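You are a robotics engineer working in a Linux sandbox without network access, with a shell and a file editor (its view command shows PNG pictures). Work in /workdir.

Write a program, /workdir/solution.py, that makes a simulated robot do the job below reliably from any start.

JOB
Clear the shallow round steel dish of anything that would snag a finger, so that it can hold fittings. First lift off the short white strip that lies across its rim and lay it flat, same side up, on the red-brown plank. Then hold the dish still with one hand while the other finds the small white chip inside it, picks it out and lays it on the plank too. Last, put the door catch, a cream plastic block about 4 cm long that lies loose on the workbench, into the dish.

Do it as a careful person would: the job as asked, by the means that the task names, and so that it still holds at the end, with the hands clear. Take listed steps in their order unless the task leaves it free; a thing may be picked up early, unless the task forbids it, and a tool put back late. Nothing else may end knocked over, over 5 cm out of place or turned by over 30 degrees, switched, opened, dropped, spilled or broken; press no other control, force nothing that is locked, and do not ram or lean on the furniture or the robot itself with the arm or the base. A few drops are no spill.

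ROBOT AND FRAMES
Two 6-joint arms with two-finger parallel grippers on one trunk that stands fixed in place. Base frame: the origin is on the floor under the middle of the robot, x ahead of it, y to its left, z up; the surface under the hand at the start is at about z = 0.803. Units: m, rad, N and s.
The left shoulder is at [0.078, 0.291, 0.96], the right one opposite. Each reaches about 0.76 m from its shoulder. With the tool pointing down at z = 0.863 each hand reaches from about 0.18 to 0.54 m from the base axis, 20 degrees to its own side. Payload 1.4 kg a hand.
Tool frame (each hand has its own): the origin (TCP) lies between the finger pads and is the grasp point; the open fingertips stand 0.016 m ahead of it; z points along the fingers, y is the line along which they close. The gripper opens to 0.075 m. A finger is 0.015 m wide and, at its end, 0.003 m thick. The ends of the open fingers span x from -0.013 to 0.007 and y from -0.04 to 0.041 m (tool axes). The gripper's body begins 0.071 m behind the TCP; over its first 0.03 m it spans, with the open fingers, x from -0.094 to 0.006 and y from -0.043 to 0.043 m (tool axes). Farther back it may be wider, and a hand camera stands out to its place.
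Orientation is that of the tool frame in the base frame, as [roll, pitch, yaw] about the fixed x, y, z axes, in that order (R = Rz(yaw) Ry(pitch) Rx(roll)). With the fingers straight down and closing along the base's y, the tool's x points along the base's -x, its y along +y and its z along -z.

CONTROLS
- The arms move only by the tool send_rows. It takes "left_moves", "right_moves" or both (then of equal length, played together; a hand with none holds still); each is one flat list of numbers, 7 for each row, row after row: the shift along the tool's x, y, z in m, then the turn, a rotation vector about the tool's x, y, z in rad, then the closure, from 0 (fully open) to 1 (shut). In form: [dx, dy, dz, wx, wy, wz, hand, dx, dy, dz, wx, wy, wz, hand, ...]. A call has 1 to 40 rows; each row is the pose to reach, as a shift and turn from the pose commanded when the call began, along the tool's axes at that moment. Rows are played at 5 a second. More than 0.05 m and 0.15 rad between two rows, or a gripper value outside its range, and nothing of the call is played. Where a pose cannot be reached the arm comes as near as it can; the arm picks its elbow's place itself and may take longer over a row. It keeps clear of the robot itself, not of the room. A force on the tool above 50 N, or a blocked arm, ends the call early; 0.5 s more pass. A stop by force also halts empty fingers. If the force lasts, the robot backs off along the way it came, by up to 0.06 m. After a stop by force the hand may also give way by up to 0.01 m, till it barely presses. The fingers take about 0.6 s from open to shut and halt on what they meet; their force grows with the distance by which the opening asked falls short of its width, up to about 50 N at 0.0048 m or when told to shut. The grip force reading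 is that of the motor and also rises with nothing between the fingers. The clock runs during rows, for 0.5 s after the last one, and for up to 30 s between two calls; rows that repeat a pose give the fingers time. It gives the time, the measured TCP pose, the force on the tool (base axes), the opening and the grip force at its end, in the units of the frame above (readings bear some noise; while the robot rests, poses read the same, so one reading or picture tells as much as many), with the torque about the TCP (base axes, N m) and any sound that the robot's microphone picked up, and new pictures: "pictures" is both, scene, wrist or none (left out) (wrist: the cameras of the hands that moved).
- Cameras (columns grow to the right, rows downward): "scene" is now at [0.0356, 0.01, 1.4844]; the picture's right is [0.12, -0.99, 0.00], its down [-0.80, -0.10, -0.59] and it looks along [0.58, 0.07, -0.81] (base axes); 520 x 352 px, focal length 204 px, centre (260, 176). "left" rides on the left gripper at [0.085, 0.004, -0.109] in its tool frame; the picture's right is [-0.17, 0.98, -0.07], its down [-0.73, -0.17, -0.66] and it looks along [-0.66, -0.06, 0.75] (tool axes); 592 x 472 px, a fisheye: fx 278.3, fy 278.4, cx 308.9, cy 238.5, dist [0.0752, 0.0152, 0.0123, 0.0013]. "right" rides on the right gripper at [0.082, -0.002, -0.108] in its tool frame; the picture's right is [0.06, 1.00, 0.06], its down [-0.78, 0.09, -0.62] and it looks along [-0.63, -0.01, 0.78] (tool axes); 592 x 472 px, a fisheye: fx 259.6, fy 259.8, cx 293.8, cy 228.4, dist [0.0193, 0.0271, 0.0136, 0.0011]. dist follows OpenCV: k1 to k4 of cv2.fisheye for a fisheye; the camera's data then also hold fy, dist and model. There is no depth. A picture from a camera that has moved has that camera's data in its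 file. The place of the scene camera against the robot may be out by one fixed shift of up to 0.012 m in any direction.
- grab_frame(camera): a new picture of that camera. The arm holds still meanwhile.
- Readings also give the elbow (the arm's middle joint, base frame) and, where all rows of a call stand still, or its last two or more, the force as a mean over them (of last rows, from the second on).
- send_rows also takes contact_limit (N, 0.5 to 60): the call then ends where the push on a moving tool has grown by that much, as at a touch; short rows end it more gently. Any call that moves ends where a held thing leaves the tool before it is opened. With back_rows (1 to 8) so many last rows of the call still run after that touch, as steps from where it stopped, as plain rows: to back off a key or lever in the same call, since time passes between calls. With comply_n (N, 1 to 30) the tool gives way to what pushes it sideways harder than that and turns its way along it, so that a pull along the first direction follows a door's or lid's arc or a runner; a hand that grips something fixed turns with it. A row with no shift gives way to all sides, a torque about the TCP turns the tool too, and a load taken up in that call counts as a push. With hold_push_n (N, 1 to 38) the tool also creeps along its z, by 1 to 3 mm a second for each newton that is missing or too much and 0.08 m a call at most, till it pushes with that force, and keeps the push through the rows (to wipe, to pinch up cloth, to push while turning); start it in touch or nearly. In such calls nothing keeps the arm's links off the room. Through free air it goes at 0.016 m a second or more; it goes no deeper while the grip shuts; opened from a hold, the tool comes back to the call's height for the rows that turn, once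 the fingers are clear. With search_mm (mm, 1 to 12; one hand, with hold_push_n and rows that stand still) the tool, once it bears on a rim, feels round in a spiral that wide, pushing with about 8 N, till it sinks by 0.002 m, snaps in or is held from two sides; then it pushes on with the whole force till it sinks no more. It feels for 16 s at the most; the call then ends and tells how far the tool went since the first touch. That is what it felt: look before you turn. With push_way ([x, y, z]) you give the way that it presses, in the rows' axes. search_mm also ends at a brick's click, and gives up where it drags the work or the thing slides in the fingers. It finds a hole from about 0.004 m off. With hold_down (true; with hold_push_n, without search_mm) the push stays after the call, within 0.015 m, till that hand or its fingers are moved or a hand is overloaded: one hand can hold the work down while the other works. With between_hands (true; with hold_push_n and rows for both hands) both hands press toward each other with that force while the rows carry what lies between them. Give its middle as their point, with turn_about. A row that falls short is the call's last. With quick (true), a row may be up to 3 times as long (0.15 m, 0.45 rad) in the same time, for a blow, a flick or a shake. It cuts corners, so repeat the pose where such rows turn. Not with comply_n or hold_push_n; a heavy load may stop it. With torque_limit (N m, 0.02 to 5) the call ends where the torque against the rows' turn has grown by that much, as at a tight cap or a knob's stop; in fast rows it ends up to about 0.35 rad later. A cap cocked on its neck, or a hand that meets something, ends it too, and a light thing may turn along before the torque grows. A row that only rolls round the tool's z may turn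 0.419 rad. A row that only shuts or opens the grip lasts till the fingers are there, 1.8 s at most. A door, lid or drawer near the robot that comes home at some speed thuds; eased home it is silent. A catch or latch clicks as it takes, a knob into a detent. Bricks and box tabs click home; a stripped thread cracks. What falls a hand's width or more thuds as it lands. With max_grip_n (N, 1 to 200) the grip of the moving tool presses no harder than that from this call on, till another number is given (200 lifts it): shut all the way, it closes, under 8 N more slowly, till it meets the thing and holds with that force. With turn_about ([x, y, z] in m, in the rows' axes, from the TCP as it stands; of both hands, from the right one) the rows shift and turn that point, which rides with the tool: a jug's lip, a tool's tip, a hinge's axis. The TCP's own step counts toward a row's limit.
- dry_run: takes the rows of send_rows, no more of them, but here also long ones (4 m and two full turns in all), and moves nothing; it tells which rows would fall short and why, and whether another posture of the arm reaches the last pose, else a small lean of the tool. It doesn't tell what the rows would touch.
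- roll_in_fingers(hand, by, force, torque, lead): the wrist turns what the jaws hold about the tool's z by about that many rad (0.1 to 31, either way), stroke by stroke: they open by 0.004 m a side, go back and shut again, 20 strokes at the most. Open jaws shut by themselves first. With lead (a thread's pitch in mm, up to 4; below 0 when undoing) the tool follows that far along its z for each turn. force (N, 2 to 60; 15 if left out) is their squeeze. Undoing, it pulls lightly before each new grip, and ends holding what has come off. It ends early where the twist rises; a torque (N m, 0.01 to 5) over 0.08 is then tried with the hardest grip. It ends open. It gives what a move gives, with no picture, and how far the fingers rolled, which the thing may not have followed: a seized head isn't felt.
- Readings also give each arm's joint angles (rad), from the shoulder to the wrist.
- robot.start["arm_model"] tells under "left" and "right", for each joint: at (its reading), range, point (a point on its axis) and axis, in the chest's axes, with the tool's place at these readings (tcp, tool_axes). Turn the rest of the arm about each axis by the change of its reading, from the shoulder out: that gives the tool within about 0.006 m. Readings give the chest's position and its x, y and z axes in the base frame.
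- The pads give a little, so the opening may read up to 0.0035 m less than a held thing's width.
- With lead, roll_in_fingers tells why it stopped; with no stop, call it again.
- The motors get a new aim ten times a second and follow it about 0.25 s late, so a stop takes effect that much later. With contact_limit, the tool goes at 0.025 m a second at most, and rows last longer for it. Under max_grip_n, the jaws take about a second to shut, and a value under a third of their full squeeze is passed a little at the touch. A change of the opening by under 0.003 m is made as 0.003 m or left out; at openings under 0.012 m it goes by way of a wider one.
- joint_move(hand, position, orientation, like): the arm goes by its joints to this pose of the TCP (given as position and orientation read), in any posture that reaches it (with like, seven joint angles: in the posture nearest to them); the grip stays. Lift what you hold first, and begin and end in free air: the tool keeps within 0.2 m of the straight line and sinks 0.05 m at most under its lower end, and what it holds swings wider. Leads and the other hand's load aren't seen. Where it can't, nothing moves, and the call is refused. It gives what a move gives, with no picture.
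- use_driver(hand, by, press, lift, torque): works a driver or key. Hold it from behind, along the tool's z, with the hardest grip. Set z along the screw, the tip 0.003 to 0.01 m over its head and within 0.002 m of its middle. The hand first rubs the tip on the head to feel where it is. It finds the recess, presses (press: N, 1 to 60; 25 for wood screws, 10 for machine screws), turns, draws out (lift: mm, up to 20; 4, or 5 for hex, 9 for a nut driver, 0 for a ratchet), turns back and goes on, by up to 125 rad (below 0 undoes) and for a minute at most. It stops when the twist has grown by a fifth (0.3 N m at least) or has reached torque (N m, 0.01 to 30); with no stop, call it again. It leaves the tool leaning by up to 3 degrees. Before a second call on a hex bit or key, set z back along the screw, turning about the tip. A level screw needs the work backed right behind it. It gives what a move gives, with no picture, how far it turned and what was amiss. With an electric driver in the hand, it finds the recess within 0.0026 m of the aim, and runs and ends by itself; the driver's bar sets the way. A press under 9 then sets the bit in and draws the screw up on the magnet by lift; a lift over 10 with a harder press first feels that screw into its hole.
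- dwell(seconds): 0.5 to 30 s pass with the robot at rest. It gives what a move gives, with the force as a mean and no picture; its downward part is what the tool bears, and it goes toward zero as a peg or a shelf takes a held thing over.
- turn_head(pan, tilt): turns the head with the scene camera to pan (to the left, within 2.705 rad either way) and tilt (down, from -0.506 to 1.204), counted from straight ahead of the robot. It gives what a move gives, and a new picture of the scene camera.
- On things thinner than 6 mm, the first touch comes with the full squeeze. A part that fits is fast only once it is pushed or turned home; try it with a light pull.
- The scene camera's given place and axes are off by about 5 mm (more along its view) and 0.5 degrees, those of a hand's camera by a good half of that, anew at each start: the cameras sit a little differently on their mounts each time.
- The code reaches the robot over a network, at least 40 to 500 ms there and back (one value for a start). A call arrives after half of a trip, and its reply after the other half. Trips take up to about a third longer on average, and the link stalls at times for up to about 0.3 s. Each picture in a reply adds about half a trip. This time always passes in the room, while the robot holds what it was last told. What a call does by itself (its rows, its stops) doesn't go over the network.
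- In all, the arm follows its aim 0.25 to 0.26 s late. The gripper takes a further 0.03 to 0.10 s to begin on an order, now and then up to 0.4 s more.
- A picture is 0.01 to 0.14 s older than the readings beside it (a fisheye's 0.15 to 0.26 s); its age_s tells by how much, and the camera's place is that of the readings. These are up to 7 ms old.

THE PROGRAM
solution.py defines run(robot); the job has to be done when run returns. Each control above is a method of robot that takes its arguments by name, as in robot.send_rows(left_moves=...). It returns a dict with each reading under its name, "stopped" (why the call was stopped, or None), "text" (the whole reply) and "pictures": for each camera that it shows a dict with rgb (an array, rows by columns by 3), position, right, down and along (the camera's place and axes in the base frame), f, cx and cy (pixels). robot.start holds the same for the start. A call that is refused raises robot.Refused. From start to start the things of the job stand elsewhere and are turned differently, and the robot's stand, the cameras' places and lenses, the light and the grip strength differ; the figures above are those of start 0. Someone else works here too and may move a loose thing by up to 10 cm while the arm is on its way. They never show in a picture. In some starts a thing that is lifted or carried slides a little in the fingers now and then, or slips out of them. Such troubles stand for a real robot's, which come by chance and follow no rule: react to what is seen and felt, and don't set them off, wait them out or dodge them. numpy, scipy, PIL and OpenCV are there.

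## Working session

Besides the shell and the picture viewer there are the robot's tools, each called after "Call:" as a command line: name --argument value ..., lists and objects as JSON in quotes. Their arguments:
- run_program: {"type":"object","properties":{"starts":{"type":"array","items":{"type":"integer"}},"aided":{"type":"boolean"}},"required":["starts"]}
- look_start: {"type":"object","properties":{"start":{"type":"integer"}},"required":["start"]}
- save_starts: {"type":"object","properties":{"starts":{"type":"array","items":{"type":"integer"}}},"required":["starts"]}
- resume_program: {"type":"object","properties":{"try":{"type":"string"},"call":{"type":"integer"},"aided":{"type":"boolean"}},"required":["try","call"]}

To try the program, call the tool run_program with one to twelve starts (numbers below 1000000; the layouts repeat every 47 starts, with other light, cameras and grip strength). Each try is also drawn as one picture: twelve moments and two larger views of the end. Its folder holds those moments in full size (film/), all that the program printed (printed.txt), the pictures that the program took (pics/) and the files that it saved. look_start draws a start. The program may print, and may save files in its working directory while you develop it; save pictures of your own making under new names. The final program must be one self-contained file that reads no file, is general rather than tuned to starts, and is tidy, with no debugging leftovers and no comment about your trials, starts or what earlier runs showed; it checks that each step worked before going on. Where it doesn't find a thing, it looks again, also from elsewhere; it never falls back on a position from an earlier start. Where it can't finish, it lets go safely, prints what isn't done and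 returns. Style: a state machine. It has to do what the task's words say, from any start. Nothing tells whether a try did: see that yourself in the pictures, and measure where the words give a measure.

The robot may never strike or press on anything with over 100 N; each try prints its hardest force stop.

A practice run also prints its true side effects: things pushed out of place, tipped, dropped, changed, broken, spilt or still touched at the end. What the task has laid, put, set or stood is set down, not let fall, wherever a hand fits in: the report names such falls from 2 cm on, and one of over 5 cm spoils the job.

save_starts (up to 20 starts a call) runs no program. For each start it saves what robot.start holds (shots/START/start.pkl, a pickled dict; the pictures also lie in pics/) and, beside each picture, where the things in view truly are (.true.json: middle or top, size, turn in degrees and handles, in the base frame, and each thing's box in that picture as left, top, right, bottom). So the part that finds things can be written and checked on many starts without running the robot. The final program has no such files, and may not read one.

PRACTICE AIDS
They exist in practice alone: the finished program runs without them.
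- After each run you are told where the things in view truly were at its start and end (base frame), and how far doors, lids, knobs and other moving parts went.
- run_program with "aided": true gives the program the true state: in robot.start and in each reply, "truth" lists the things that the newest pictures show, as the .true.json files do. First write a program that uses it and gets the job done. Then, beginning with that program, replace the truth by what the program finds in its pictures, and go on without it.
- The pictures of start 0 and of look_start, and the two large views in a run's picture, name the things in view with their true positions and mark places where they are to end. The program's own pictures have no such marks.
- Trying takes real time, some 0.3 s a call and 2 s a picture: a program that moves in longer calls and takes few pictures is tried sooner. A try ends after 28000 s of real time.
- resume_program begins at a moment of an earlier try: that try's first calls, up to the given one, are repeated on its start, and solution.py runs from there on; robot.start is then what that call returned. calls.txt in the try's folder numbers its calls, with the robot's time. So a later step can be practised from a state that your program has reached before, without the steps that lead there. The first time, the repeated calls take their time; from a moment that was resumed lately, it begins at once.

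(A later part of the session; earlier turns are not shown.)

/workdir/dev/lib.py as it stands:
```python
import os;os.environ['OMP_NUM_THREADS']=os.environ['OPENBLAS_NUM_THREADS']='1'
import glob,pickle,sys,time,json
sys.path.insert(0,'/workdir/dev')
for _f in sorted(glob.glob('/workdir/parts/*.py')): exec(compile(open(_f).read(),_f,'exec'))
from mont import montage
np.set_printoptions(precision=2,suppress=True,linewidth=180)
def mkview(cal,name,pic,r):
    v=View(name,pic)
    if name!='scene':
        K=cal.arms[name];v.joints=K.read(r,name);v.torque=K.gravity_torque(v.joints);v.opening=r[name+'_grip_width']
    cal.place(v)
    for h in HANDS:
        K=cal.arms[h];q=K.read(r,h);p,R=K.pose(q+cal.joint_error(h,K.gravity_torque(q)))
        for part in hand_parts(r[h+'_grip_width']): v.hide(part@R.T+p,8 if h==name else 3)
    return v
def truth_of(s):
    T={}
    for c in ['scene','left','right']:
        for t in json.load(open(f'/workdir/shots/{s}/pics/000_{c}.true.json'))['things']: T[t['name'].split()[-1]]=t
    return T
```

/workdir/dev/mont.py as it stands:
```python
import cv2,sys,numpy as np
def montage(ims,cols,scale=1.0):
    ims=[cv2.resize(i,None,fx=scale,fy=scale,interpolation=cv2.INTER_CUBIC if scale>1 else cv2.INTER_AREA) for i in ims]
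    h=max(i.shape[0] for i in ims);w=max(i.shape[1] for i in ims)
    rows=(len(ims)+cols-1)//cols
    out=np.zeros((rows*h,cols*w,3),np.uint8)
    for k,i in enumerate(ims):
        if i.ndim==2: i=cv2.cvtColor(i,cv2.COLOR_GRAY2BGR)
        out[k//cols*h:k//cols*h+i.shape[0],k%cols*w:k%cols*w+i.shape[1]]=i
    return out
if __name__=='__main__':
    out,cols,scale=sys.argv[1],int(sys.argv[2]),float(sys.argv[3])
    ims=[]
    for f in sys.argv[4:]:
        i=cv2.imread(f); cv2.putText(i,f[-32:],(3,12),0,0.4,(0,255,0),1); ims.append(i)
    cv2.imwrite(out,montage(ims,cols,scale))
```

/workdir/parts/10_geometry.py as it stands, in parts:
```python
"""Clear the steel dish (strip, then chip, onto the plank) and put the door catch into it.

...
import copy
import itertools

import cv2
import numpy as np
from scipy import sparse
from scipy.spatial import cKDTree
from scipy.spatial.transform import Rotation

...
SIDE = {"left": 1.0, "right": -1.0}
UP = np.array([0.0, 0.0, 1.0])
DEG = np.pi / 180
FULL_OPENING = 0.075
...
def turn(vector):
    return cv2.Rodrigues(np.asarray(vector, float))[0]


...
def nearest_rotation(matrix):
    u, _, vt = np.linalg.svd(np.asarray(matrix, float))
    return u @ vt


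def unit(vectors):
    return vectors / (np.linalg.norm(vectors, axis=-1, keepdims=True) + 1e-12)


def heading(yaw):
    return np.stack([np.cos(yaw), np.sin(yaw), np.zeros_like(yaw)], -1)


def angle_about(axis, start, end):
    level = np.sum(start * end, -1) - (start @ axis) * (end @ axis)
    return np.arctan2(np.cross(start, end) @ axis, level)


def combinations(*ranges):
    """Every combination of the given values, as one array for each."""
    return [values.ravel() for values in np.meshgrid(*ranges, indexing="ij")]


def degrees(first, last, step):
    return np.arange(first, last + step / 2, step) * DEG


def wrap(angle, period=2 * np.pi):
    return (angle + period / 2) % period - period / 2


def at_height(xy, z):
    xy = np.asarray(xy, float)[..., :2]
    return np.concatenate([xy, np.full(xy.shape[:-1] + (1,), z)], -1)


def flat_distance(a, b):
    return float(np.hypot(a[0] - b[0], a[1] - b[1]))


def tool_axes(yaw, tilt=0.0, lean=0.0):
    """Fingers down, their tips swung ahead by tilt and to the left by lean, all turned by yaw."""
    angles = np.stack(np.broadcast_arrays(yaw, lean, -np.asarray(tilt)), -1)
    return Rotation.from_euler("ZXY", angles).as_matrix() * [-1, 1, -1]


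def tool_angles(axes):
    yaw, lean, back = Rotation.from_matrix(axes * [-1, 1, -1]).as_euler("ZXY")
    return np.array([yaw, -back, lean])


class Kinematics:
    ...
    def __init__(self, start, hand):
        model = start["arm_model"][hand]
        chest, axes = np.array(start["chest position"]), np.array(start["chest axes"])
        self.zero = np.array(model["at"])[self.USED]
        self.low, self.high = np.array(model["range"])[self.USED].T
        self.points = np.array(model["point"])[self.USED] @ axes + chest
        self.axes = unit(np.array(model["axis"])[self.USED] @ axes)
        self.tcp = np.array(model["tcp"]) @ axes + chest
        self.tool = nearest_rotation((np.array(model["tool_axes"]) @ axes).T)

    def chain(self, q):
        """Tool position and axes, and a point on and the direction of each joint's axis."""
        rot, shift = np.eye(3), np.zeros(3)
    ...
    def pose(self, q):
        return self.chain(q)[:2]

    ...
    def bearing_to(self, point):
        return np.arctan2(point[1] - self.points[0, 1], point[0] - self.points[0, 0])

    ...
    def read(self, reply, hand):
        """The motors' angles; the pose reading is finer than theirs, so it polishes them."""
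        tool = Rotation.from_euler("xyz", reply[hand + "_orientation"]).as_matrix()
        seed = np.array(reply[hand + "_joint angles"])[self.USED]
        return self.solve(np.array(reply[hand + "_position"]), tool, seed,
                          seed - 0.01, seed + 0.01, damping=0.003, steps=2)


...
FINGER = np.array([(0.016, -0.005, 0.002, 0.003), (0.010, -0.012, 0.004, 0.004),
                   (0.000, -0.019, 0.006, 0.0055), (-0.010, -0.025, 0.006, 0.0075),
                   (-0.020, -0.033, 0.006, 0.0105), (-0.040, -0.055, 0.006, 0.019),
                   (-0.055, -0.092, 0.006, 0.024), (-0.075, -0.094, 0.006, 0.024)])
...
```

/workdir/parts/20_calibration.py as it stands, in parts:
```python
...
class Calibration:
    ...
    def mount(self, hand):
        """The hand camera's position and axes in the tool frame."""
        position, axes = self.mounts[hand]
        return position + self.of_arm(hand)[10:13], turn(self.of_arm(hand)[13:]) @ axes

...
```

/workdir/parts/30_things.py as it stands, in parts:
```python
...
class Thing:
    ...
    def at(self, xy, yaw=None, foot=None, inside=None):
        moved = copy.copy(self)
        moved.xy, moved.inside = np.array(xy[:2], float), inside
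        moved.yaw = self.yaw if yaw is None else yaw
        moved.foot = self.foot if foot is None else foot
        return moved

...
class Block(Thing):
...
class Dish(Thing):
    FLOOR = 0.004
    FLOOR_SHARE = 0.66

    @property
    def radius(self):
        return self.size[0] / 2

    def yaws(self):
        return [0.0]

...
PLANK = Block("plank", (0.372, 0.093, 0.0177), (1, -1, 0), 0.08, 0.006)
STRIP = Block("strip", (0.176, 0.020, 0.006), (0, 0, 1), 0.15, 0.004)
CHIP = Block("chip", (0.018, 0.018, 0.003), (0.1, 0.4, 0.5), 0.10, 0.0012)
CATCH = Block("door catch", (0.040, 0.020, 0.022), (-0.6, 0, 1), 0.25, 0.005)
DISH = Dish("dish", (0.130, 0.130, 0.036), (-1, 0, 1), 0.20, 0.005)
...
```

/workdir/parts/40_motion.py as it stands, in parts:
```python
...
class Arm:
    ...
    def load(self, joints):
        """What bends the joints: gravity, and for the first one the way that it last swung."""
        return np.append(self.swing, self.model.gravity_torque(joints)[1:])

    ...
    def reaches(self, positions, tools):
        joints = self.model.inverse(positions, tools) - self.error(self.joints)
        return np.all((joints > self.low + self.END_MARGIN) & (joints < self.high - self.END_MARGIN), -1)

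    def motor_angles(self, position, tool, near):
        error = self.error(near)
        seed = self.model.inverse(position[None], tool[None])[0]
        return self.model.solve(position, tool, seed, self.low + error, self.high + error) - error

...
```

View /workdir/runs/005_start1/film.png

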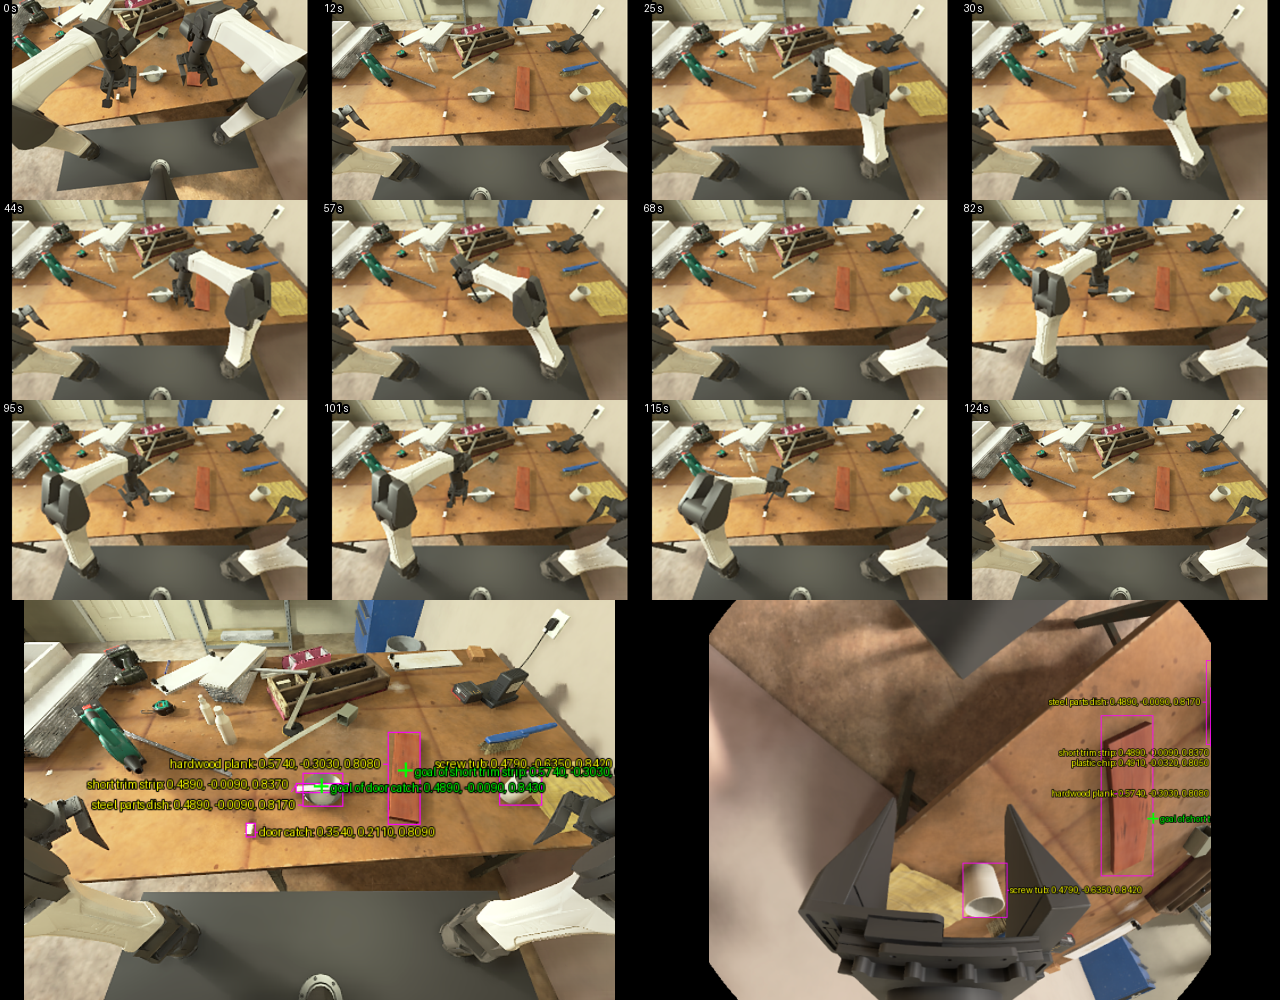

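```bash
cd /workdir && python - <<'EOF'
import re
p='parts/10_geometry.py';s=open(p).read()
s=s.replace('''        self.tool = nearest_rotation((np.array(model["tool_axes"]) @ axes).T)
''','''        self.tool = nearest_rotation((np.array(model["tool_axes"]) @ axes).T)
        straight_elbow = self.zero[2] - angle_about(self.axes[1], *np.diff(self.points[1:4], axis=0))
        self.low[2] = max(self.low[2], straight_elbow + 0.1)
''')
s=s.replace("from scipy.spatial import cKDTree\n","")
s=s.replace("import itertools\n","import itertools\nfrom collections import Counter, namedtuple\n")
open(p,'w').write(s)
EOF
cat > parts/50_planning.py <<'EOF'
# ---------------------------------------------------------------- planning

TIP_CORNERS = np.array([(0.0065, 0, 0.0172), (-0.004, 0, 0.0172)])
# Boxes in the tool frame: the fingers' ends and roots, the body, the wrist, the camera on its bar.
HAND_BOXES = np.array([[(-0.035, -0.02, -0.02), (0.007, 0.02, 0.017)],
                       [(-0.094, -0.03, -0.07), (0.007, 0.03, -0.02)],
                       [(-0.094, -0.045, -0.1), (0.006, 0.045, -0.068)],
                       [(-0.08, -0.035, -0.27), (-0.01, 0.035, -0.09)],
                       [(0.0, -0.02, -0.15), (0.115, 0.02, -0.1)]])
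PLATFORM = Block("platform", (0.6, 0.86, 0.07), (0, 0, 0), 0, 0).at((-0.15, 0))
TRAVEL_HEIGHT = 0.06

Grasp = namedtuple("Grasp", "arm position tool opening width thing")


def hand_points(opening):
    """Points on a hand in the tool frame, and which of them belong to the fingers."""
    heights = 0.017 - 0.09 * np.linspace(0, 1, 16) ** 1.5
    sections = zip(heights, *(np.interp(-heights, -FINGER[:, 0], FINGER[:, k]) for k in (1, 3)))
    fingers = [(x, side * (opening / 2 + y), z) for z, back, thick in sections for side in (-1, 1)
               for x, y in ((back, thick), (0.0065, thick), (0.0065, 0))]
    boxes = [np.stack(combinations(*np.linspace(low, high, 3).T), -1) for low, high in HAND_BOXES[2:4]]
    camera = np.stack(combinations((-0.016, 0.016), (-0.016, 0, 0.016), (-0.032, -0.016, 0)), -1)
    points = np.vstack([fingers, *boxes, camera @ turn([0, -41 * DEG, 0]).T + (0.084, 0, -0.109)])
    return points, np.arange(len(points)) < len(fingers)


def tip_drop(tools):
    """How far the fingertips reach below the tool's origin."""
    return -np.min(tools[..., 2, :] @ TIP_CORNERS.T, -1)


def hand_drop(tools, opening):
    """How far any part of the hand reaches below the tool's origin."""
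    return -np.min(tools[..., 2, :] @ hand_points(opening)[0].T, -1)


class Planner:
    """Chooses poses that an arm reaches with its hand clear of the things and of the other hand."""

    def __init__(self, rig, things):
        self.rig, self.things = rig, things

    def room(self, arm, positions, tools, opening, ignore=None):
        """The hand's least distance to anything, in each pose; the fingers may touch the bench."""
        local, on_finger = hand_points(opening)
        points = positions[:, None] + local @ tools.transpose(0, 2, 1)
        origin, axes = self.rig.other(arm).pose()
        from_other = (points - origin) @ axes
        points = points - self.rig.bench_z * UP
        room = np.where(on_finger, np.inf, points[..., 2])
        for low, high in HAND_BOXES:
            gap = np.linalg.norm(from_other - np.clip(from_other, low, high), axis=-1)
            room = np.minimum(room, gap - 0.015)
        for thing in [PLATFORM, *self.things.values()]:
            if thing.name != ignore:
                room = np.minimum(room, thing.distance(points))
        return np.min(room - 0.03 * np.linalg.norm(local - TIP_CORNERS[0], axis=1), axis=1)

    def ranked(self, arm, positions, tools, cost, opening, ignore=None):
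        """Yields the indices of the poses that will do, the cheap and roomy ones first."""
        order = np.flatnonzero(np.isfinite(cost))
        if len(order):
            order = order[arm.reaches(positions[order], tools[order])]
        order = order[np.argsort(cost[order])]
        for first in range(0, len(order), 500):
            batch = order[first:first + 500]
            room = self.room(arm, positions[batch], tools[batch], opening, ignore)
            total = cost[batch] + (np.maximum(0.006 - room, 0) / 0.003) ** 2
            yield from (batch[k] for k in np.argsort(total) if room[k] > 0)

    def view(self, arm, thing, earlier=()):
        """A pose from which the hand's camera looks down on a thing, from another side than before."""
        target = at_height(thing.xy, self.rig.bench_z + thing.top)
        yaw, tilt, lean, aside, distance = combinations(
            degrees(-100, 100, 20), degrees(-10, 50, 10), degrees(-45, 45, 15),
            degrees(5, 20, 15), (0.18, 0.21, 0.24, 0.28))
        tools = tool_axes(arm.model.bearing_to(target) + yaw, tilt, lean)
        rays = tools[..., 2] * np.cos(aside)[:, None] - tools[..., 0] * np.sin(aside)[:, None]
        positions = target - rays * distance[:, None] - tools @ self.rig.calibration.mount(arm.hand)[0]
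        turning = 3 - np.sum(tools * arm.pose()[1], axis=(1, 2))
        cost = (10 * (1 + rays[:, 2]) + 0.25 * turning - aside
                + ((distance - 0.19 - 0.25 * thing.size[0]) / 0.06) ** 2)
        for view in earlier:
            cost += 3 * np.maximum(1 - np.linalg.norm(rays - unit(target - view.position), axis=1) / 0.35, 0)
        cost[positions[:, 2] - hand_drop(tools, FULL_OPENING) < self.rig.bench_z + TRAVEL_HEIGHT] = np.inf
        for k in self.ranked(arm, positions, tools, cost, FULL_OPENING):
            return positions[k], tools[k]
        return None

    def grasps(self, arm, thing, level):
        """Yields grasps across a block, the fingertips at that level above the bench."""
        length = thing.size[0]
        if length > FULL_OPENING:
            sides, leans, alongs = (0, 2), degrees(-24, 24, 6), np.linspace(-1, 1, 13) * (length / 2 - 0.012)
        else:
            sides, leans, alongs = range(4), [0.0], np.array([-0.12, 0, 0.12]) * thing.size[1]
        side, skew, tilt, lean, along = combinations(
            sides, degrees(-20, 20, 5), degrees(0, 51, 3), leans, alongs)
        width = np.where(side % 2, length, thing.size[1])
        yaw = thing.yaw + side * np.pi / 2
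        tools = tool_axes(yaw + skew, tilt, lean)
        spots = at_height(thing.xy, 0) + heading(yaw) * along[:, None]
        positions = spots - tools @ [0.002, 0, 0.017 - (thing.top - level) / 2]
        positions[:, 2] = self.rig.bench_z + level + tip_drop(tools)
        cost = ((skew / (9 * DEG)) ** 2 + ((tilt - 15 * DEG) / (20 * DEG)) ** 2 + (lean / (8 * DEG)) ** 2
                + (along / (0.25 * length)) ** 2 + (width - thing.size[1]) / 0.01)
        gap = 0.009 if thing.inside is not None else 0.018
        for k in self.ranked(arm, positions, tools, cost, width.max() + gap, thing.name):
            middle = spots[k] - heading(yaw[k] + skew[k]) * along[k]
            opening = width[k] + gap + 0.015 * abs(skew[k])
            yield Grasp(arm, positions[k], tools[k], opening, width[k], thing.at(middle, thing.yaw + skew[k]))

    def spots_on_plank(self, thing):
        """Middles, yaws and costs of the places on the plank, and their height."""
        plank = self.things[PLANK.name]
        long = thing.size[0] > plank.size[1]
        yaws = np.append(degrees(-15, 15, 5), degrees(165, 195, 5)) if long else degrees(0, 345, 15)
        along, across, yaw = combinations(np.linspace(-0.16, 0.16, 33), np.linspace(-0.025, 0.025, 5), yaws)
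        middles = at_height(plank.xy, 0) + np.outer(along, heading(plank.yaw))
        middles += np.outer(across, heading(plank.yaw + np.pi / 2))
        ends = [middles + sign * heading(plank.yaw + yaw) * thing.size[0] / 2 for sign in (-1, 1)]
        margin = plank.margin(np.array(ends)).min(0) - thing.size[1] / 2
        for other in self.things.values():
            if other.name not in (thing.name, plank.name):
                axis = at_height(np.linspace(*ends, 9), plank.top)
                margin = np.minimum(margin, other.distance(axis).min(0) - thing.size[1] / 2)
        cost = (np.maximum(0.035 - margin, 0) / 0.01) ** 2 + (along / (0.05 if long else 0.15)) ** 2
        return middles, plank.yaw + yaw, np.where(margin > 0.008, cost, np.inf), plank.top

    def spots_in_dish(self, thing):
        """Middles, yaws and costs of the places on the dish's floor, and their height."""
        dish = self.things[DISH.name]
        off, way, yaw = combinations((0, 0.005, 0.01, 0.015), degrees(0, 315, 45), degrees(0, 350, 10))
        middles = at_height(dish.xy, 0) + heading(way) * off[:, None]
        return middles, yaw, (off / 0.007) ** 2, dish.FLOOR

    def setting_down(self, grasp):
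        """The pose that sets a grasped thing down where it belongs, and the thing as it would lie."""
        arm, thing = grasp.arm, grasp.thing
        inside = self.things[DISH.name] if thing.name == CATCH.name else None
        middles, yaws, cost, foot = self.spots_in_dish(thing) if inside else self.spots_on_plank(thing)
        turns = Rotation.from_rotvec(np.outer(yaws - thing.yaw, UP)).as_matrix()
        lowest = min(thing.foot, grasp.position[2] - self.rig.bench_z - hand_drop(grasp.tool, grasp.width))
        positions = middles + foot * UP + turns @ (grasp.position - at_height(thing.xy, lowest))
        tools = turns @ grasp.tool
        ahead = np.arctan2(-tools[:, 1, 0], -tools[:, 0, 0])
        cost = cost + 0.5 * wrap(ahead - arm.model.bearing_to(positions.T)) ** 2
        for k in self.ranked(arm, positions, tools, cost, grasp.width + 0.012, thing.name):
            return positions[k], tools[k], thing.at(middles[k], yaws[k], foot, inside)
        return None

    def hold(self, arm):
        """A pose with the fingers astride the dish's wall, on the side away from the other hand."""
        dish = self.things[DISH.name]
        way, side, slant, tilt = combinations(degrees(60, 180, 5), (-1, 1), (dish.SLANT,), degrees(-15, 30, 5))
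        outward = heading(way * SIDE[arm.hand])
        tools = tool_axes(way * SIDE[arm.hand] + side * np.pi / 2, tilt, side * slant)
        rims = at_height(dish.xy, self.rig.bench_z + dish.top) + outward * (dish.radius - 0.001)
        positions = rims - tools @ [-0.002, 0, 0.003]
        cost = ((way - 100 * DEG) / (25 * DEG)) ** 2 + (tilt / (15 * DEG)) ** 2
        for k in self.ranked(arm, positions, tools, cost, 0.03, dish.name):
            return positions[k], tools[k]
        return None


EOF
sed -i 's/    FLOOR_SHARE = 0.66/    FLOOR_SHARE = 0.66\n    SLANT = 33 * DEG/' parts/30_things.py
cat >> dev/lib.py <<'EOF'
def things_from_truth(T):
    z=T['dish']['foot_top_z'][0];out={}
    for key,proto in (('dish',DISH),('plank',PLANK),('strip',STRIP),('chip',CHIP),('catch',CATCH)):
        if key not in T: continue
        t=T[key];size=np.array(t['size']);yaw=t['yaw']*DEG
        if size[1]>size[0]*1.2: size=size[[1,0,2]];yaw+=np.pi/2
        if key=='dish': size[:2]=size[1]
        th=proto.at(t['centre'],yaw,t['foot_top_z'][0]-z);th.size=size;out[proto.name]=th
    if 'chip' in out and out['dish'].margin(out['chip'].xy)>0: out['chip'].inside=out['dish']
    return z,out
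EOF
cat > dev/plan_test.py <<'EOF'
from lib import *
class Fake:
    def __init__(s,st): s.start=st
def put(arm,p,R): arm.joints=arm.motor_angles(np.array(p),R,arm.joints)
def desc(g,th):
    if g is None: return 'NONE'.ljust(34)
    a=tool_angles(g.tool)/DEG
    return 'y%4.0f t%3.0f l%3.0f sk%3.0f off%3.0f w%2.0f r%4.1f'%(*a,(g.thing.yaw-th.yaw)/DEG,1000*flat_distance(g.position+g.tool[:,2]*.014,th.xy),g.width*1000,1000*min(.099,P.room(g.arm,g.position[None],g.tool[None],g.opening,th.name)[0]))
def both(arm,th,level):
    for n,g in enumerate(itertools.islice(P.grasps(arm,th,level),400)):
        d=P.setting_down(g)
        if d: return g,d,n
    return None,None,-1
for s in (map(int,sys.argv[1:]) if sys.argv[1:] else range(34)):
    st=pickle.load(open(f'/workdir/shots/{s}/start.pkl','rb'));T=truth_of(s)
    z,things=things_from_truth(T)
    if 'chip' not in things:
        d=things['dish'];things['chip']=CHIP.at(d.xy-0.024*heading(d.yaw)[:2],d.yaw,.004,d)
    if len(things)<5: print(s,'missing',list(things));continue
    rig=Rig(Fake(st));rig.calibration.values[0]=z;P=Planner(rig,things);L,R=rig.arms['left'],rig.arms['right']
    put(L,(.18,.5,1.),tool_axes(50*DEG));put(R,(.18,-.5,1.),tool_axes(-50*DEG))
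    t=time.time();o='%2d %s '%(s,things['dish'].xy)
    th=things['strip'];g,d,n=both(R,th,th.foot-.003);o+='S '+desc(g,th)+' n%d'%n
    if d: things['strip']=d[2]
    else: del things['strip']
    h=P.hold(L);o+=' |H '+(str(np.round(tool_angles(h[1])/DEG)) if h else 'NONE')
    if h: put(L,*h)
    th=things['chip'];v=P.view(R,th);o+=' V%3.0f'%(np.degrees(np.arccos(unit(v[0]+v[1]@rig.calibration.mount('right')[0]-at_height(th.xy,z))[2])) if v else -1)
    g,d,n=both(R,th,th.foot);o+=' |C '+desc(g,th)+' n%d'%n
    if d: things['chip']=d[2]
    th=things['door catch'];g,d,n=both(L,th,th.foot+.004);o+=' |K '+desc(g,th)+' n%d'%n
    print(o,'%.1fs'%(time.time()-t))
EOF
cd dev && python plan_test.py
```

```text
Still running in the background as job /tmp/bash_jobs.1000/48f50fc3efca (pid 1942).
```

```bash
cat /tmp/bash_jobs.1000/48f50fc3efca/stdout /tmp/bash_jobs.1000/48f50fc3efca/stderr; ps aux | grep plan_test | head -3; pkill -INT -f plan_test.py; sleep 2; cat /tmp/bash_jobs.1000/48f50fc3efca/stdout /tmp/bash_jobs.1000/48f50fc3efca/stderr
```

```text
agent     2068  0.0  0.0   4320  2644 ?        S    08:43   0:00 grep plan_test
 0 [0.49 0.12] S NONE                               n-1 |H [ 10.  -0. -33.] V 17 |C NONE                               n-1 |K y  94 t 15 l  0 sk  0 off  3 w21 r48.3 n0 30.0s
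 1 [ 0.49 -0.01] S NONE                               n-1 |H [ 10.  -0. -33.] V 10 |C NONE                               n-1 |K y  -5 t 15 l  0 sk  0 off  3 w19 r65.4 n0 45.8s
 2 [ 0.42 -0.06] S NONE                               n-1 |H [ 10.  -0. -33.] V 10 |C NONE                               n-1 |K y -62 t 15 l  0 sk  0 off  3 w19 r54.0 n0 73.0s
 3 [ 0.46 -0.06] S NONE                               n-1 |H [ 10.  -0. -33.] V 10 |C NONE                               n-1 |K y  58 t 15 l  0 sk  0 off  4 w20 r61.0 n0 66.5s
 4 [ 0.51 -0.01] S NONE                               n-1 |H [ 10.  -0. -33.] V 17 |C NONE                               n-1 |K y  -6 t 15 l  0 sk  0 off  4 w19 r82.8 n0 47.9s
 5 [0.51 0.03] S NONE                               n-1 |H [ 10.  -0. -33.] V 17 |C NONE                               n-1 |K y  17 t 15 l  0 sk  0 off  4 w20 r83.5 n0 86.6s
 6 [ 0.43 -0.05] S NONE                               n-1 |H [ 10.  -0. -33.] V 10 |C NONE                               n-1 |K y  10 t 15 l  0 sk  0 off  4 w20 r57.1 n0 78.6s
 7 [0.62 0.06] S NONE                               n-1 |H [ 20.   5. -33.] V 29 |C NONE                               n-1 |K y  23 t 30 l  0 sk  0 off  5 w20 r55.0 n62 13.4s
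 8 [0.49 0.07] S NONE                               n-1 |H [ 10.  -0. -33.] V 17 |C NONE                               n-1 |K y -36 t 15 l  0 sk  0 off  4 w21 r28.9 n0 60.3s
 9 [ 0.48 -0.01] S NONE                               n-1 |H [ 10.  -0. -33.] V 10 |C NONE                               n-1 |K y -48 t 15 l  0 sk  0 off  3 w22 r44.7 n0 55.4s
Traceback (most recent call last):
  File "/workdir/dev/plan_test.py", line 29, in <module>
    g,d,n=both(R,th,th.foot);o+=' |C '+desc(g,th)+' n%d'%n
          ~~~~^^^^^^^^^^^^^^
  File "/workdir/dev/plan_test.py", line 11, in both
    d=P.setting_down(g)
  File "/workdir/parts/50_planning.py", line 149, in setting_down
    for k in self.ranked(arm, positions, tools, cost, grasp.width + 0.012, thing.name):
             ~~~~~~~~~~~^^^^^^^^^^^^^^^^^^^^^^^^^^^^^^^^^^^^^^^^^^^^^^^^^^^^^^^^^^^^^^
  File "/workdir/parts/50_planning.py", line 68, in ranked
    room = self.room(arm, positions[batch], tools[batch], opening, ignore)
  File "/workdir/parts/50_planning.py", line 53, in room
    gap = np.linalg.norm(from_other - np.clip(from_other, low, high), axis=-1)
KeyboardInterrupt
```

```bash
cd /workdir && python - <<'EOF'
p='parts/50_planning.py';s=open(p).read()
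a=s.index("    def room(");b=s.index("    def ranked(")
s=s[:a]+'''    def room(self, arm, positions, tools, opening, ignore=None):
        """The hand's least distance to anything, in each pose; the fingers may touch bench and plank."""
        local, on_finger = hand_points(opening)
        points = positions[:, None] + local @ tools.transpose(0, 2, 1) - self.rig.bench_z * UP
        room = np.where(on_finger, np.inf, points[..., 2])
        origin, axes = self.rig.other(arm).pose()
        if np.linalg.norm(positions - origin, axis=1).min() < 0.35:
            local_there = (points + self.rig.bench_z * UP - origin) @ axes
            for low, high in HAND_BOXES:
                room = np.minimum(room, length_of(local_there - np.clip(local_there, low, high)) - 0.015)
        for thing in [PLATFORM, *self.things.values()]:
            near = (points[..., 2] < thing.top + 0.02) & (thing.name != ignore)
            if thing.name == PLANK.name:
                near &= ~on_finger | (points[..., 2] < thing.top - 0.003)
            room[near] = np.minimum(room[near], thing.distance(points[near]))
        return np.min(room - 0.03 * length_of(local - TIP_CORNERS[0]), axis=1)

'''+s[b:]
open(p,'w').write(s)
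p='parts/10_geometry.py';s=open(p).read()
s=s.replace('''def unit(vectors):
    return vectors / (np.linalg.norm(vectors, axis=-1, keepdims=True) + 1e-12)
''','''def length_of(vectors):
    return np.sqrt(np.einsum("...i,...i", vectors, vectors))


def unit(vectors):
    return vectors / (length_of(vectors)[..., None] + 1e-12)
''')
open(p,'w').write(s)
EOF
cd dev && timeout 300 python -u plan_test.py
```

```text
 0 [0.49 0.12] S y  96 t 36 l -6 sk  0 off  2 w21 r32.8 n0 |H [ 10.  -0. -33.] V 17 |C y  91 t 36 l  0 sk -5 off  3 w18 r 5.8 n0 |K y  94 t 15 l  0 sk  0 off  3 w21 r48.3 n0 0.3s
 1 [ 0.49 -0.01] S y  94 t 15 l  0 sk  0 off  2 w20 r31.0 n0 |H [ 10.  -0. -33.] V 10 |C y  94 t 21 l  0 sk  0 off  1 w19 r 8.5 n0 |K y  -5 t 15 l  0 sk  0 off  3 w19 r83.5 n0 0.3s
 2 [ 0.42 -0.06] S y  89 t 15 l -0 sk  0 off  2 w20 r29.8 n0 |H [ 10.  -0. -33.] V 10 |C y  89 t 21 l  0 sk  0 off  1 w18 r 8.4 n0 |K y -62 t 15 l  0 sk  0 off  3 w19 r56.2 n0 0.3s
 3 [ 0.46 -0.06] S y  84 t 15 l  0 sk  0 off  2 w19 r30.8 n0 |H [ 10.  -0. -33.] V 10 |C y  84 t 21 l  0 sk  0 off  1 w17 r 5.9 n0 |K y  58 t 15 l  0 sk  0 off  4 w20 r83.5 n0 0.3s
 4 [ 0.51 -0.01] S y  96 t 24 l  0 sk  0 off  2 w21 r34.0 n0 |H [ 10.  -0. -33.] V 17 |C y  96 t 18 l  0 sk  0 off  1 w18 r 9.3 n0 |K y  -6 t 15 l  0 sk  0 off  4 w19 r83.5 n0 0.3s
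 5 [0.51 0.03] S y  86 t 27 l  0 sk  0 off 10 w19 r27.4 n0 |H [ 10.  -0. -33.] V 17 |C y  86 t 21 l  0 sk  0 off  1 w17 r 7.4 n0 |K y  17 t 15 l  0 sk  0 off  4 w20 r83.5 n0 0.3s
 6 [ 0.43 -0.05] S y  88 t 15 l -0 sk  0 off  2 w20 r30.7 n0 |H [ 10.  -0. -33.] V 10 |C y  88 t 21 l  0 sk  0 off  1 w18 r 8.6 n0 |K y  10 t 15 l  0 sk  0 off  4 w20 r83.5 n0 0.3s
 7 [0.62 0.06] S y  83 t 48 l-12 sk-10 off 22 w19 r12.7 n0 |H [ 20.   5. -33.] V 29 |C y   3 t 45 l  0 sk  0 off  3 w18 r 1.0 n0 |K y  23 t 30 l  0 sk  0 off  5 w20 r55.0 n62 0.5s
 8 [0.49 0.07] S y  84 t 27 l  0 sk  0 off 10 w20 r28.1 n0 |H [ 10.  -0. -33.] V 17 |C y  84 t 21 l  0 sk  0 off  1 w19 r 7.0 n0 |K y -36 t 15 l  0 sk  0 off  4 w21 r28.9 n0 0.3s
 9 [ 0.48 -0.01] S y  95 t 15 l -0 sk  0 off  2 w19 r30.6 n0 |H [ 10.  -0. -33.] V 10 |C y  95 t 21 l  0 sk  0 off  1 w18 r 7.9 n0 |K y -48 t 15 l  0 sk  0 off  3 w22 r47.3 n0 0.3s
10 [0.48 0.06] S y  92 t 24 l -0 sk  0 off 10 w20 r28.3 n0 |H [ 10.  -0. -33.] V 17 |C y  92 t 21 l  0 sk  0 off  1 w19 r 9.2 n0 |K y -49 t 15 l  0 sk  0 off  3 w19 r83.5 n0 0.3s
11 [0.49 0.04] S y  92 t 24 l -0 sk  0 off 10 w20 r28.9 n0 |H [ 10.  -0. -33.] V 17 |C y  92 t 18 l  0 sk  0 off  1 w18 r 6.3 n0 |K y -32 t 15 l  0 sk  0 off  3 w21 r83.5 n0 0.3s
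12 [ 0.48 -0.06] S y  84 t 15 l  0 sk  0 off  2 w20 r31.7 n0 |H [ 10.  -0. -33.] V 10 |C y  84 t 21 l  0 sk  0 off  1 w18 r 6.7 n0 |K y  49 t 18 l  0 sk  0 off  4 w22 r81.9 n2 0.3s
13 [0.56 0.08] S y  91 t 48 l -6 sk -5 off 11 w21 r21.6 n0 |H [ 10.  -0. -33.] V 29 |C y   6 t 36 l  0 sk  0 off  1 w19 r 1.4 n0 |K y  42 t 15 l  0 sk  0 off  4 w19 r83.5 n0 0.3s
14 [0.63 0.06] S y  80 t 51 l-12 sk-15 off 10 w20 r 9.4 n0 |H [ 20.   5. -33.] V 32 |C y  10 t 45 l  0 sk  5 off  2 w17 r 0.3 n0 |K y  25 t 30 l  0 sk  0 off  5 w19 r55.0 n61 0.5s
15 [ 0.48 -0.01] S y  89 t 15 l -0 sk  0 off  2 w20 r31.0 n0 |H [ 10.  -0. -33.] V 10 |C y  89 t 21 l  0 sk  0 off  1 w19 r 7.4 n0 |K y -90 t 15 l  0 sk  0 off  3 w19 r83.5 n0 0.3s
16 [ 0.47 -0.01] S y  84 t 15 l  0 sk  0 off  2 w20 r33.3 n0 |H [ 10.  -0. -33.] V 10 |C y  84 t 18 l  0 sk  0 off  1 w17 r 6.0 n0 |K y  71 t 15 l  0 sk  0 off  3 w22 r83.5 n0 0.3s
17 [0.58 0.08] S y  82 t 42 l -6 sk -5 off 23 w20 r17.4 n0 |H [ 10.  -0. -33.] V 30 |C y  -3 t 42 l  0 sk  0 off  0 w18 r 0.3 n0 |K y -67 t 18 l  0 sk  0 off  4 w21 r81.9 n2 0.3s
18 [0.47 0.06] S y  86 t 21 l  0 sk  0 off 10 w20 r28.5 n0 |H [ 10.  -0. -33.] V 17 |C y  86 t 18 l  0 sk  0 off  1 w17 r 5.4 n0 |K y  45 t 15 l  0 sk  0 off  3 w19 r83.5 n0 0.3s
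19 [0.45 0.  ] S y  89 t 15 l -0 sk  0 off  2 w20 r32.0 n0 |H [ 10.  -0. -33.] V 10 |C y  89 t 18 l  0 sk  0 off  1 w19 r 5.7 n0 |K y -62 t 15 l  0 sk  0 off  3 w20 r83.5 n0 0.3s
20 [0.63 0.04] S y  83 t 51 l-12 sk-10 off 37 w21 r 7.4 n0 |H [ 25.   5. -33.] V 29 |C y   8 t 42 l  0 sk  5 off  2 w18 r 1.0 n0 |K y-113 t 33 l  0 sk  0 off  5 w21 r47.8 n174 0.8s
21 [ 0.46 -0.02] S y  93 t 15 l  0 sk  0 off  2 w20 r30.7 n0 |H [ 10.  -0. -33.] V 10 |C y  93 t 21 l  0 sk  0 off  1 w19 r 8.3 n0 |K y-124 t 15 l  0 sk  0 off  3 w20 r83.5 n0 0.3s
22 [0.64 0.02] S y  74 t 48 l -6 sk-10 off 22 w19 r15.5 n0 |H [ 25.   5. -33.] V 29 |C y  -1 t 42 l  0 sk  5 off  0 w17 r 0.7 n0 |K y-107 t 36 l  0 sk  0 off  5 w20 r40.5 n204 0.9s
23 [0.5 0. ] S y  91 t 21 l  0 sk  0 off  2 w20 r32.7 n0 |H [ 10.  -0. -33.] V 17 |C y  91 t 18 l  0 sk  0 off  1 w17 r 6.7 n0 |K y -35 t 15 l  0 sk  0 off  3 w22 r83.5 n0 0.3s
24 [ 0.45 -0.07] S y  88 t 15 l -0 sk  0 off  2 w20 r31.3 n0 |H [ 10.  -0. -33.] V 10 |C y  88 t 18 l  0 sk  0 off  1 w18 r 5.5 n0 |K y  37 t 15 l  0 sk  0 off  3 w19 r83.5 n0 0.3s
25 [0.57 0.04] S y  91 t 42 l -6 sk -5 off 22 w20 r17.0 n0 |H [ 10.  -0. -33.] V 29 |C y   6 t 33 l -0 sk  0 off  1 w19 r 0.6 n0 |K y  29 t 21 l  0 sk  0 off  4 w20 r75.5 n10 0.3s
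26 [0.49 0.06] S y  96 t 21 l -6 sk  0 off 10 w20 r26.3 n0 |H [ 10.  -0. -33.] V 17 |C y  96 t 27 l  0 sk  0 off  1 w18 r 8.0 n0 |K y  11 t 15 l  0 sk  0 off  4 w21 r83.5 n0 0.3s
27 [ 0.46 -0.03] S y  85 t 15 l  0 sk  0 off  2 w20 r31.0 n0 |H [ 10.  -0. -33.] V 10 |C y  85 t 21 l  0 sk  0 off  1 w17 r 7.1 n0 |K y  91 t 15 l  0 sk  0 off  3 w19 r83.5 n0 0.3s
28 [0.49 0.02] S y  94 t 21 l  0 sk  0 off 10 w19 r26.6 n0 |H [ 10.  -0. -33.] V 17 |C y  94 t 21 l  0 sk  0 off  1 w17 r 7.9 n0 |K y -97 t 15 l  0 sk  0 off  3 w21 r83.5 n0 0.3s
29 [0.49 0.03] S y  92 t 21 l  0 sk  0 off  2 w20 r33.4 n0 |H [ 10.  -0. -33.] V 17 |C y  92 t 18 l  0 sk  0 off  1 w18 r 7.8 n0 |K y -24 t 15 l  0 sk  0 off  4 w20 r75.7 n0 0.3s
30 [ 0.51 -0.04] S y  93 t 18 l  0 sk  0 off  2 w20 r32.4 n0 |H [ 10.  -0. -33.] V 17 |C y  93 t 18 l  0 sk  0 off  1 w19 r 5.8 n0 |K y -40 t 18 l  0 sk  0 off  4 w19 r81.9 n2 0.3s
31 [0.56 0.04] S y  85 t 36 l -6 sk  0 off  2 w20 r31.9 n0 |H [ 10.  -0. -33.] V 17 |C y  80 t 36 l  0 sk -5 off  3 w19 r 4.7 n0 |K y  50 t 18 l  0 sk  0 off  1 w19 r81.9 n7 0.3s
32 [0.44 0.07] S y  93 t 18 l  0 sk  0 off  2 w21 r34.5 n0 |H [ 10.  -0. -33.] V 17 |C y  93 t 18 l  0 sk  0 off  1 w19 r 9.2 n0 |K y -40 t 15 l  0 sk  0 off  3 w21 r83.5 n0 0.3s
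33 [0.51 0.06] S y  91 t 24 l -6 sk  0 off 10 w20 r27.6 n0 |H [ 10.  -0. -33.] V 17 |C y  91 t 27 l  0 sk  0 off  1 w17 r 9.6 n0 |K y -37 t 15 l  0 sk  0 off  3 w21 r83.5 n0 0.3s
```

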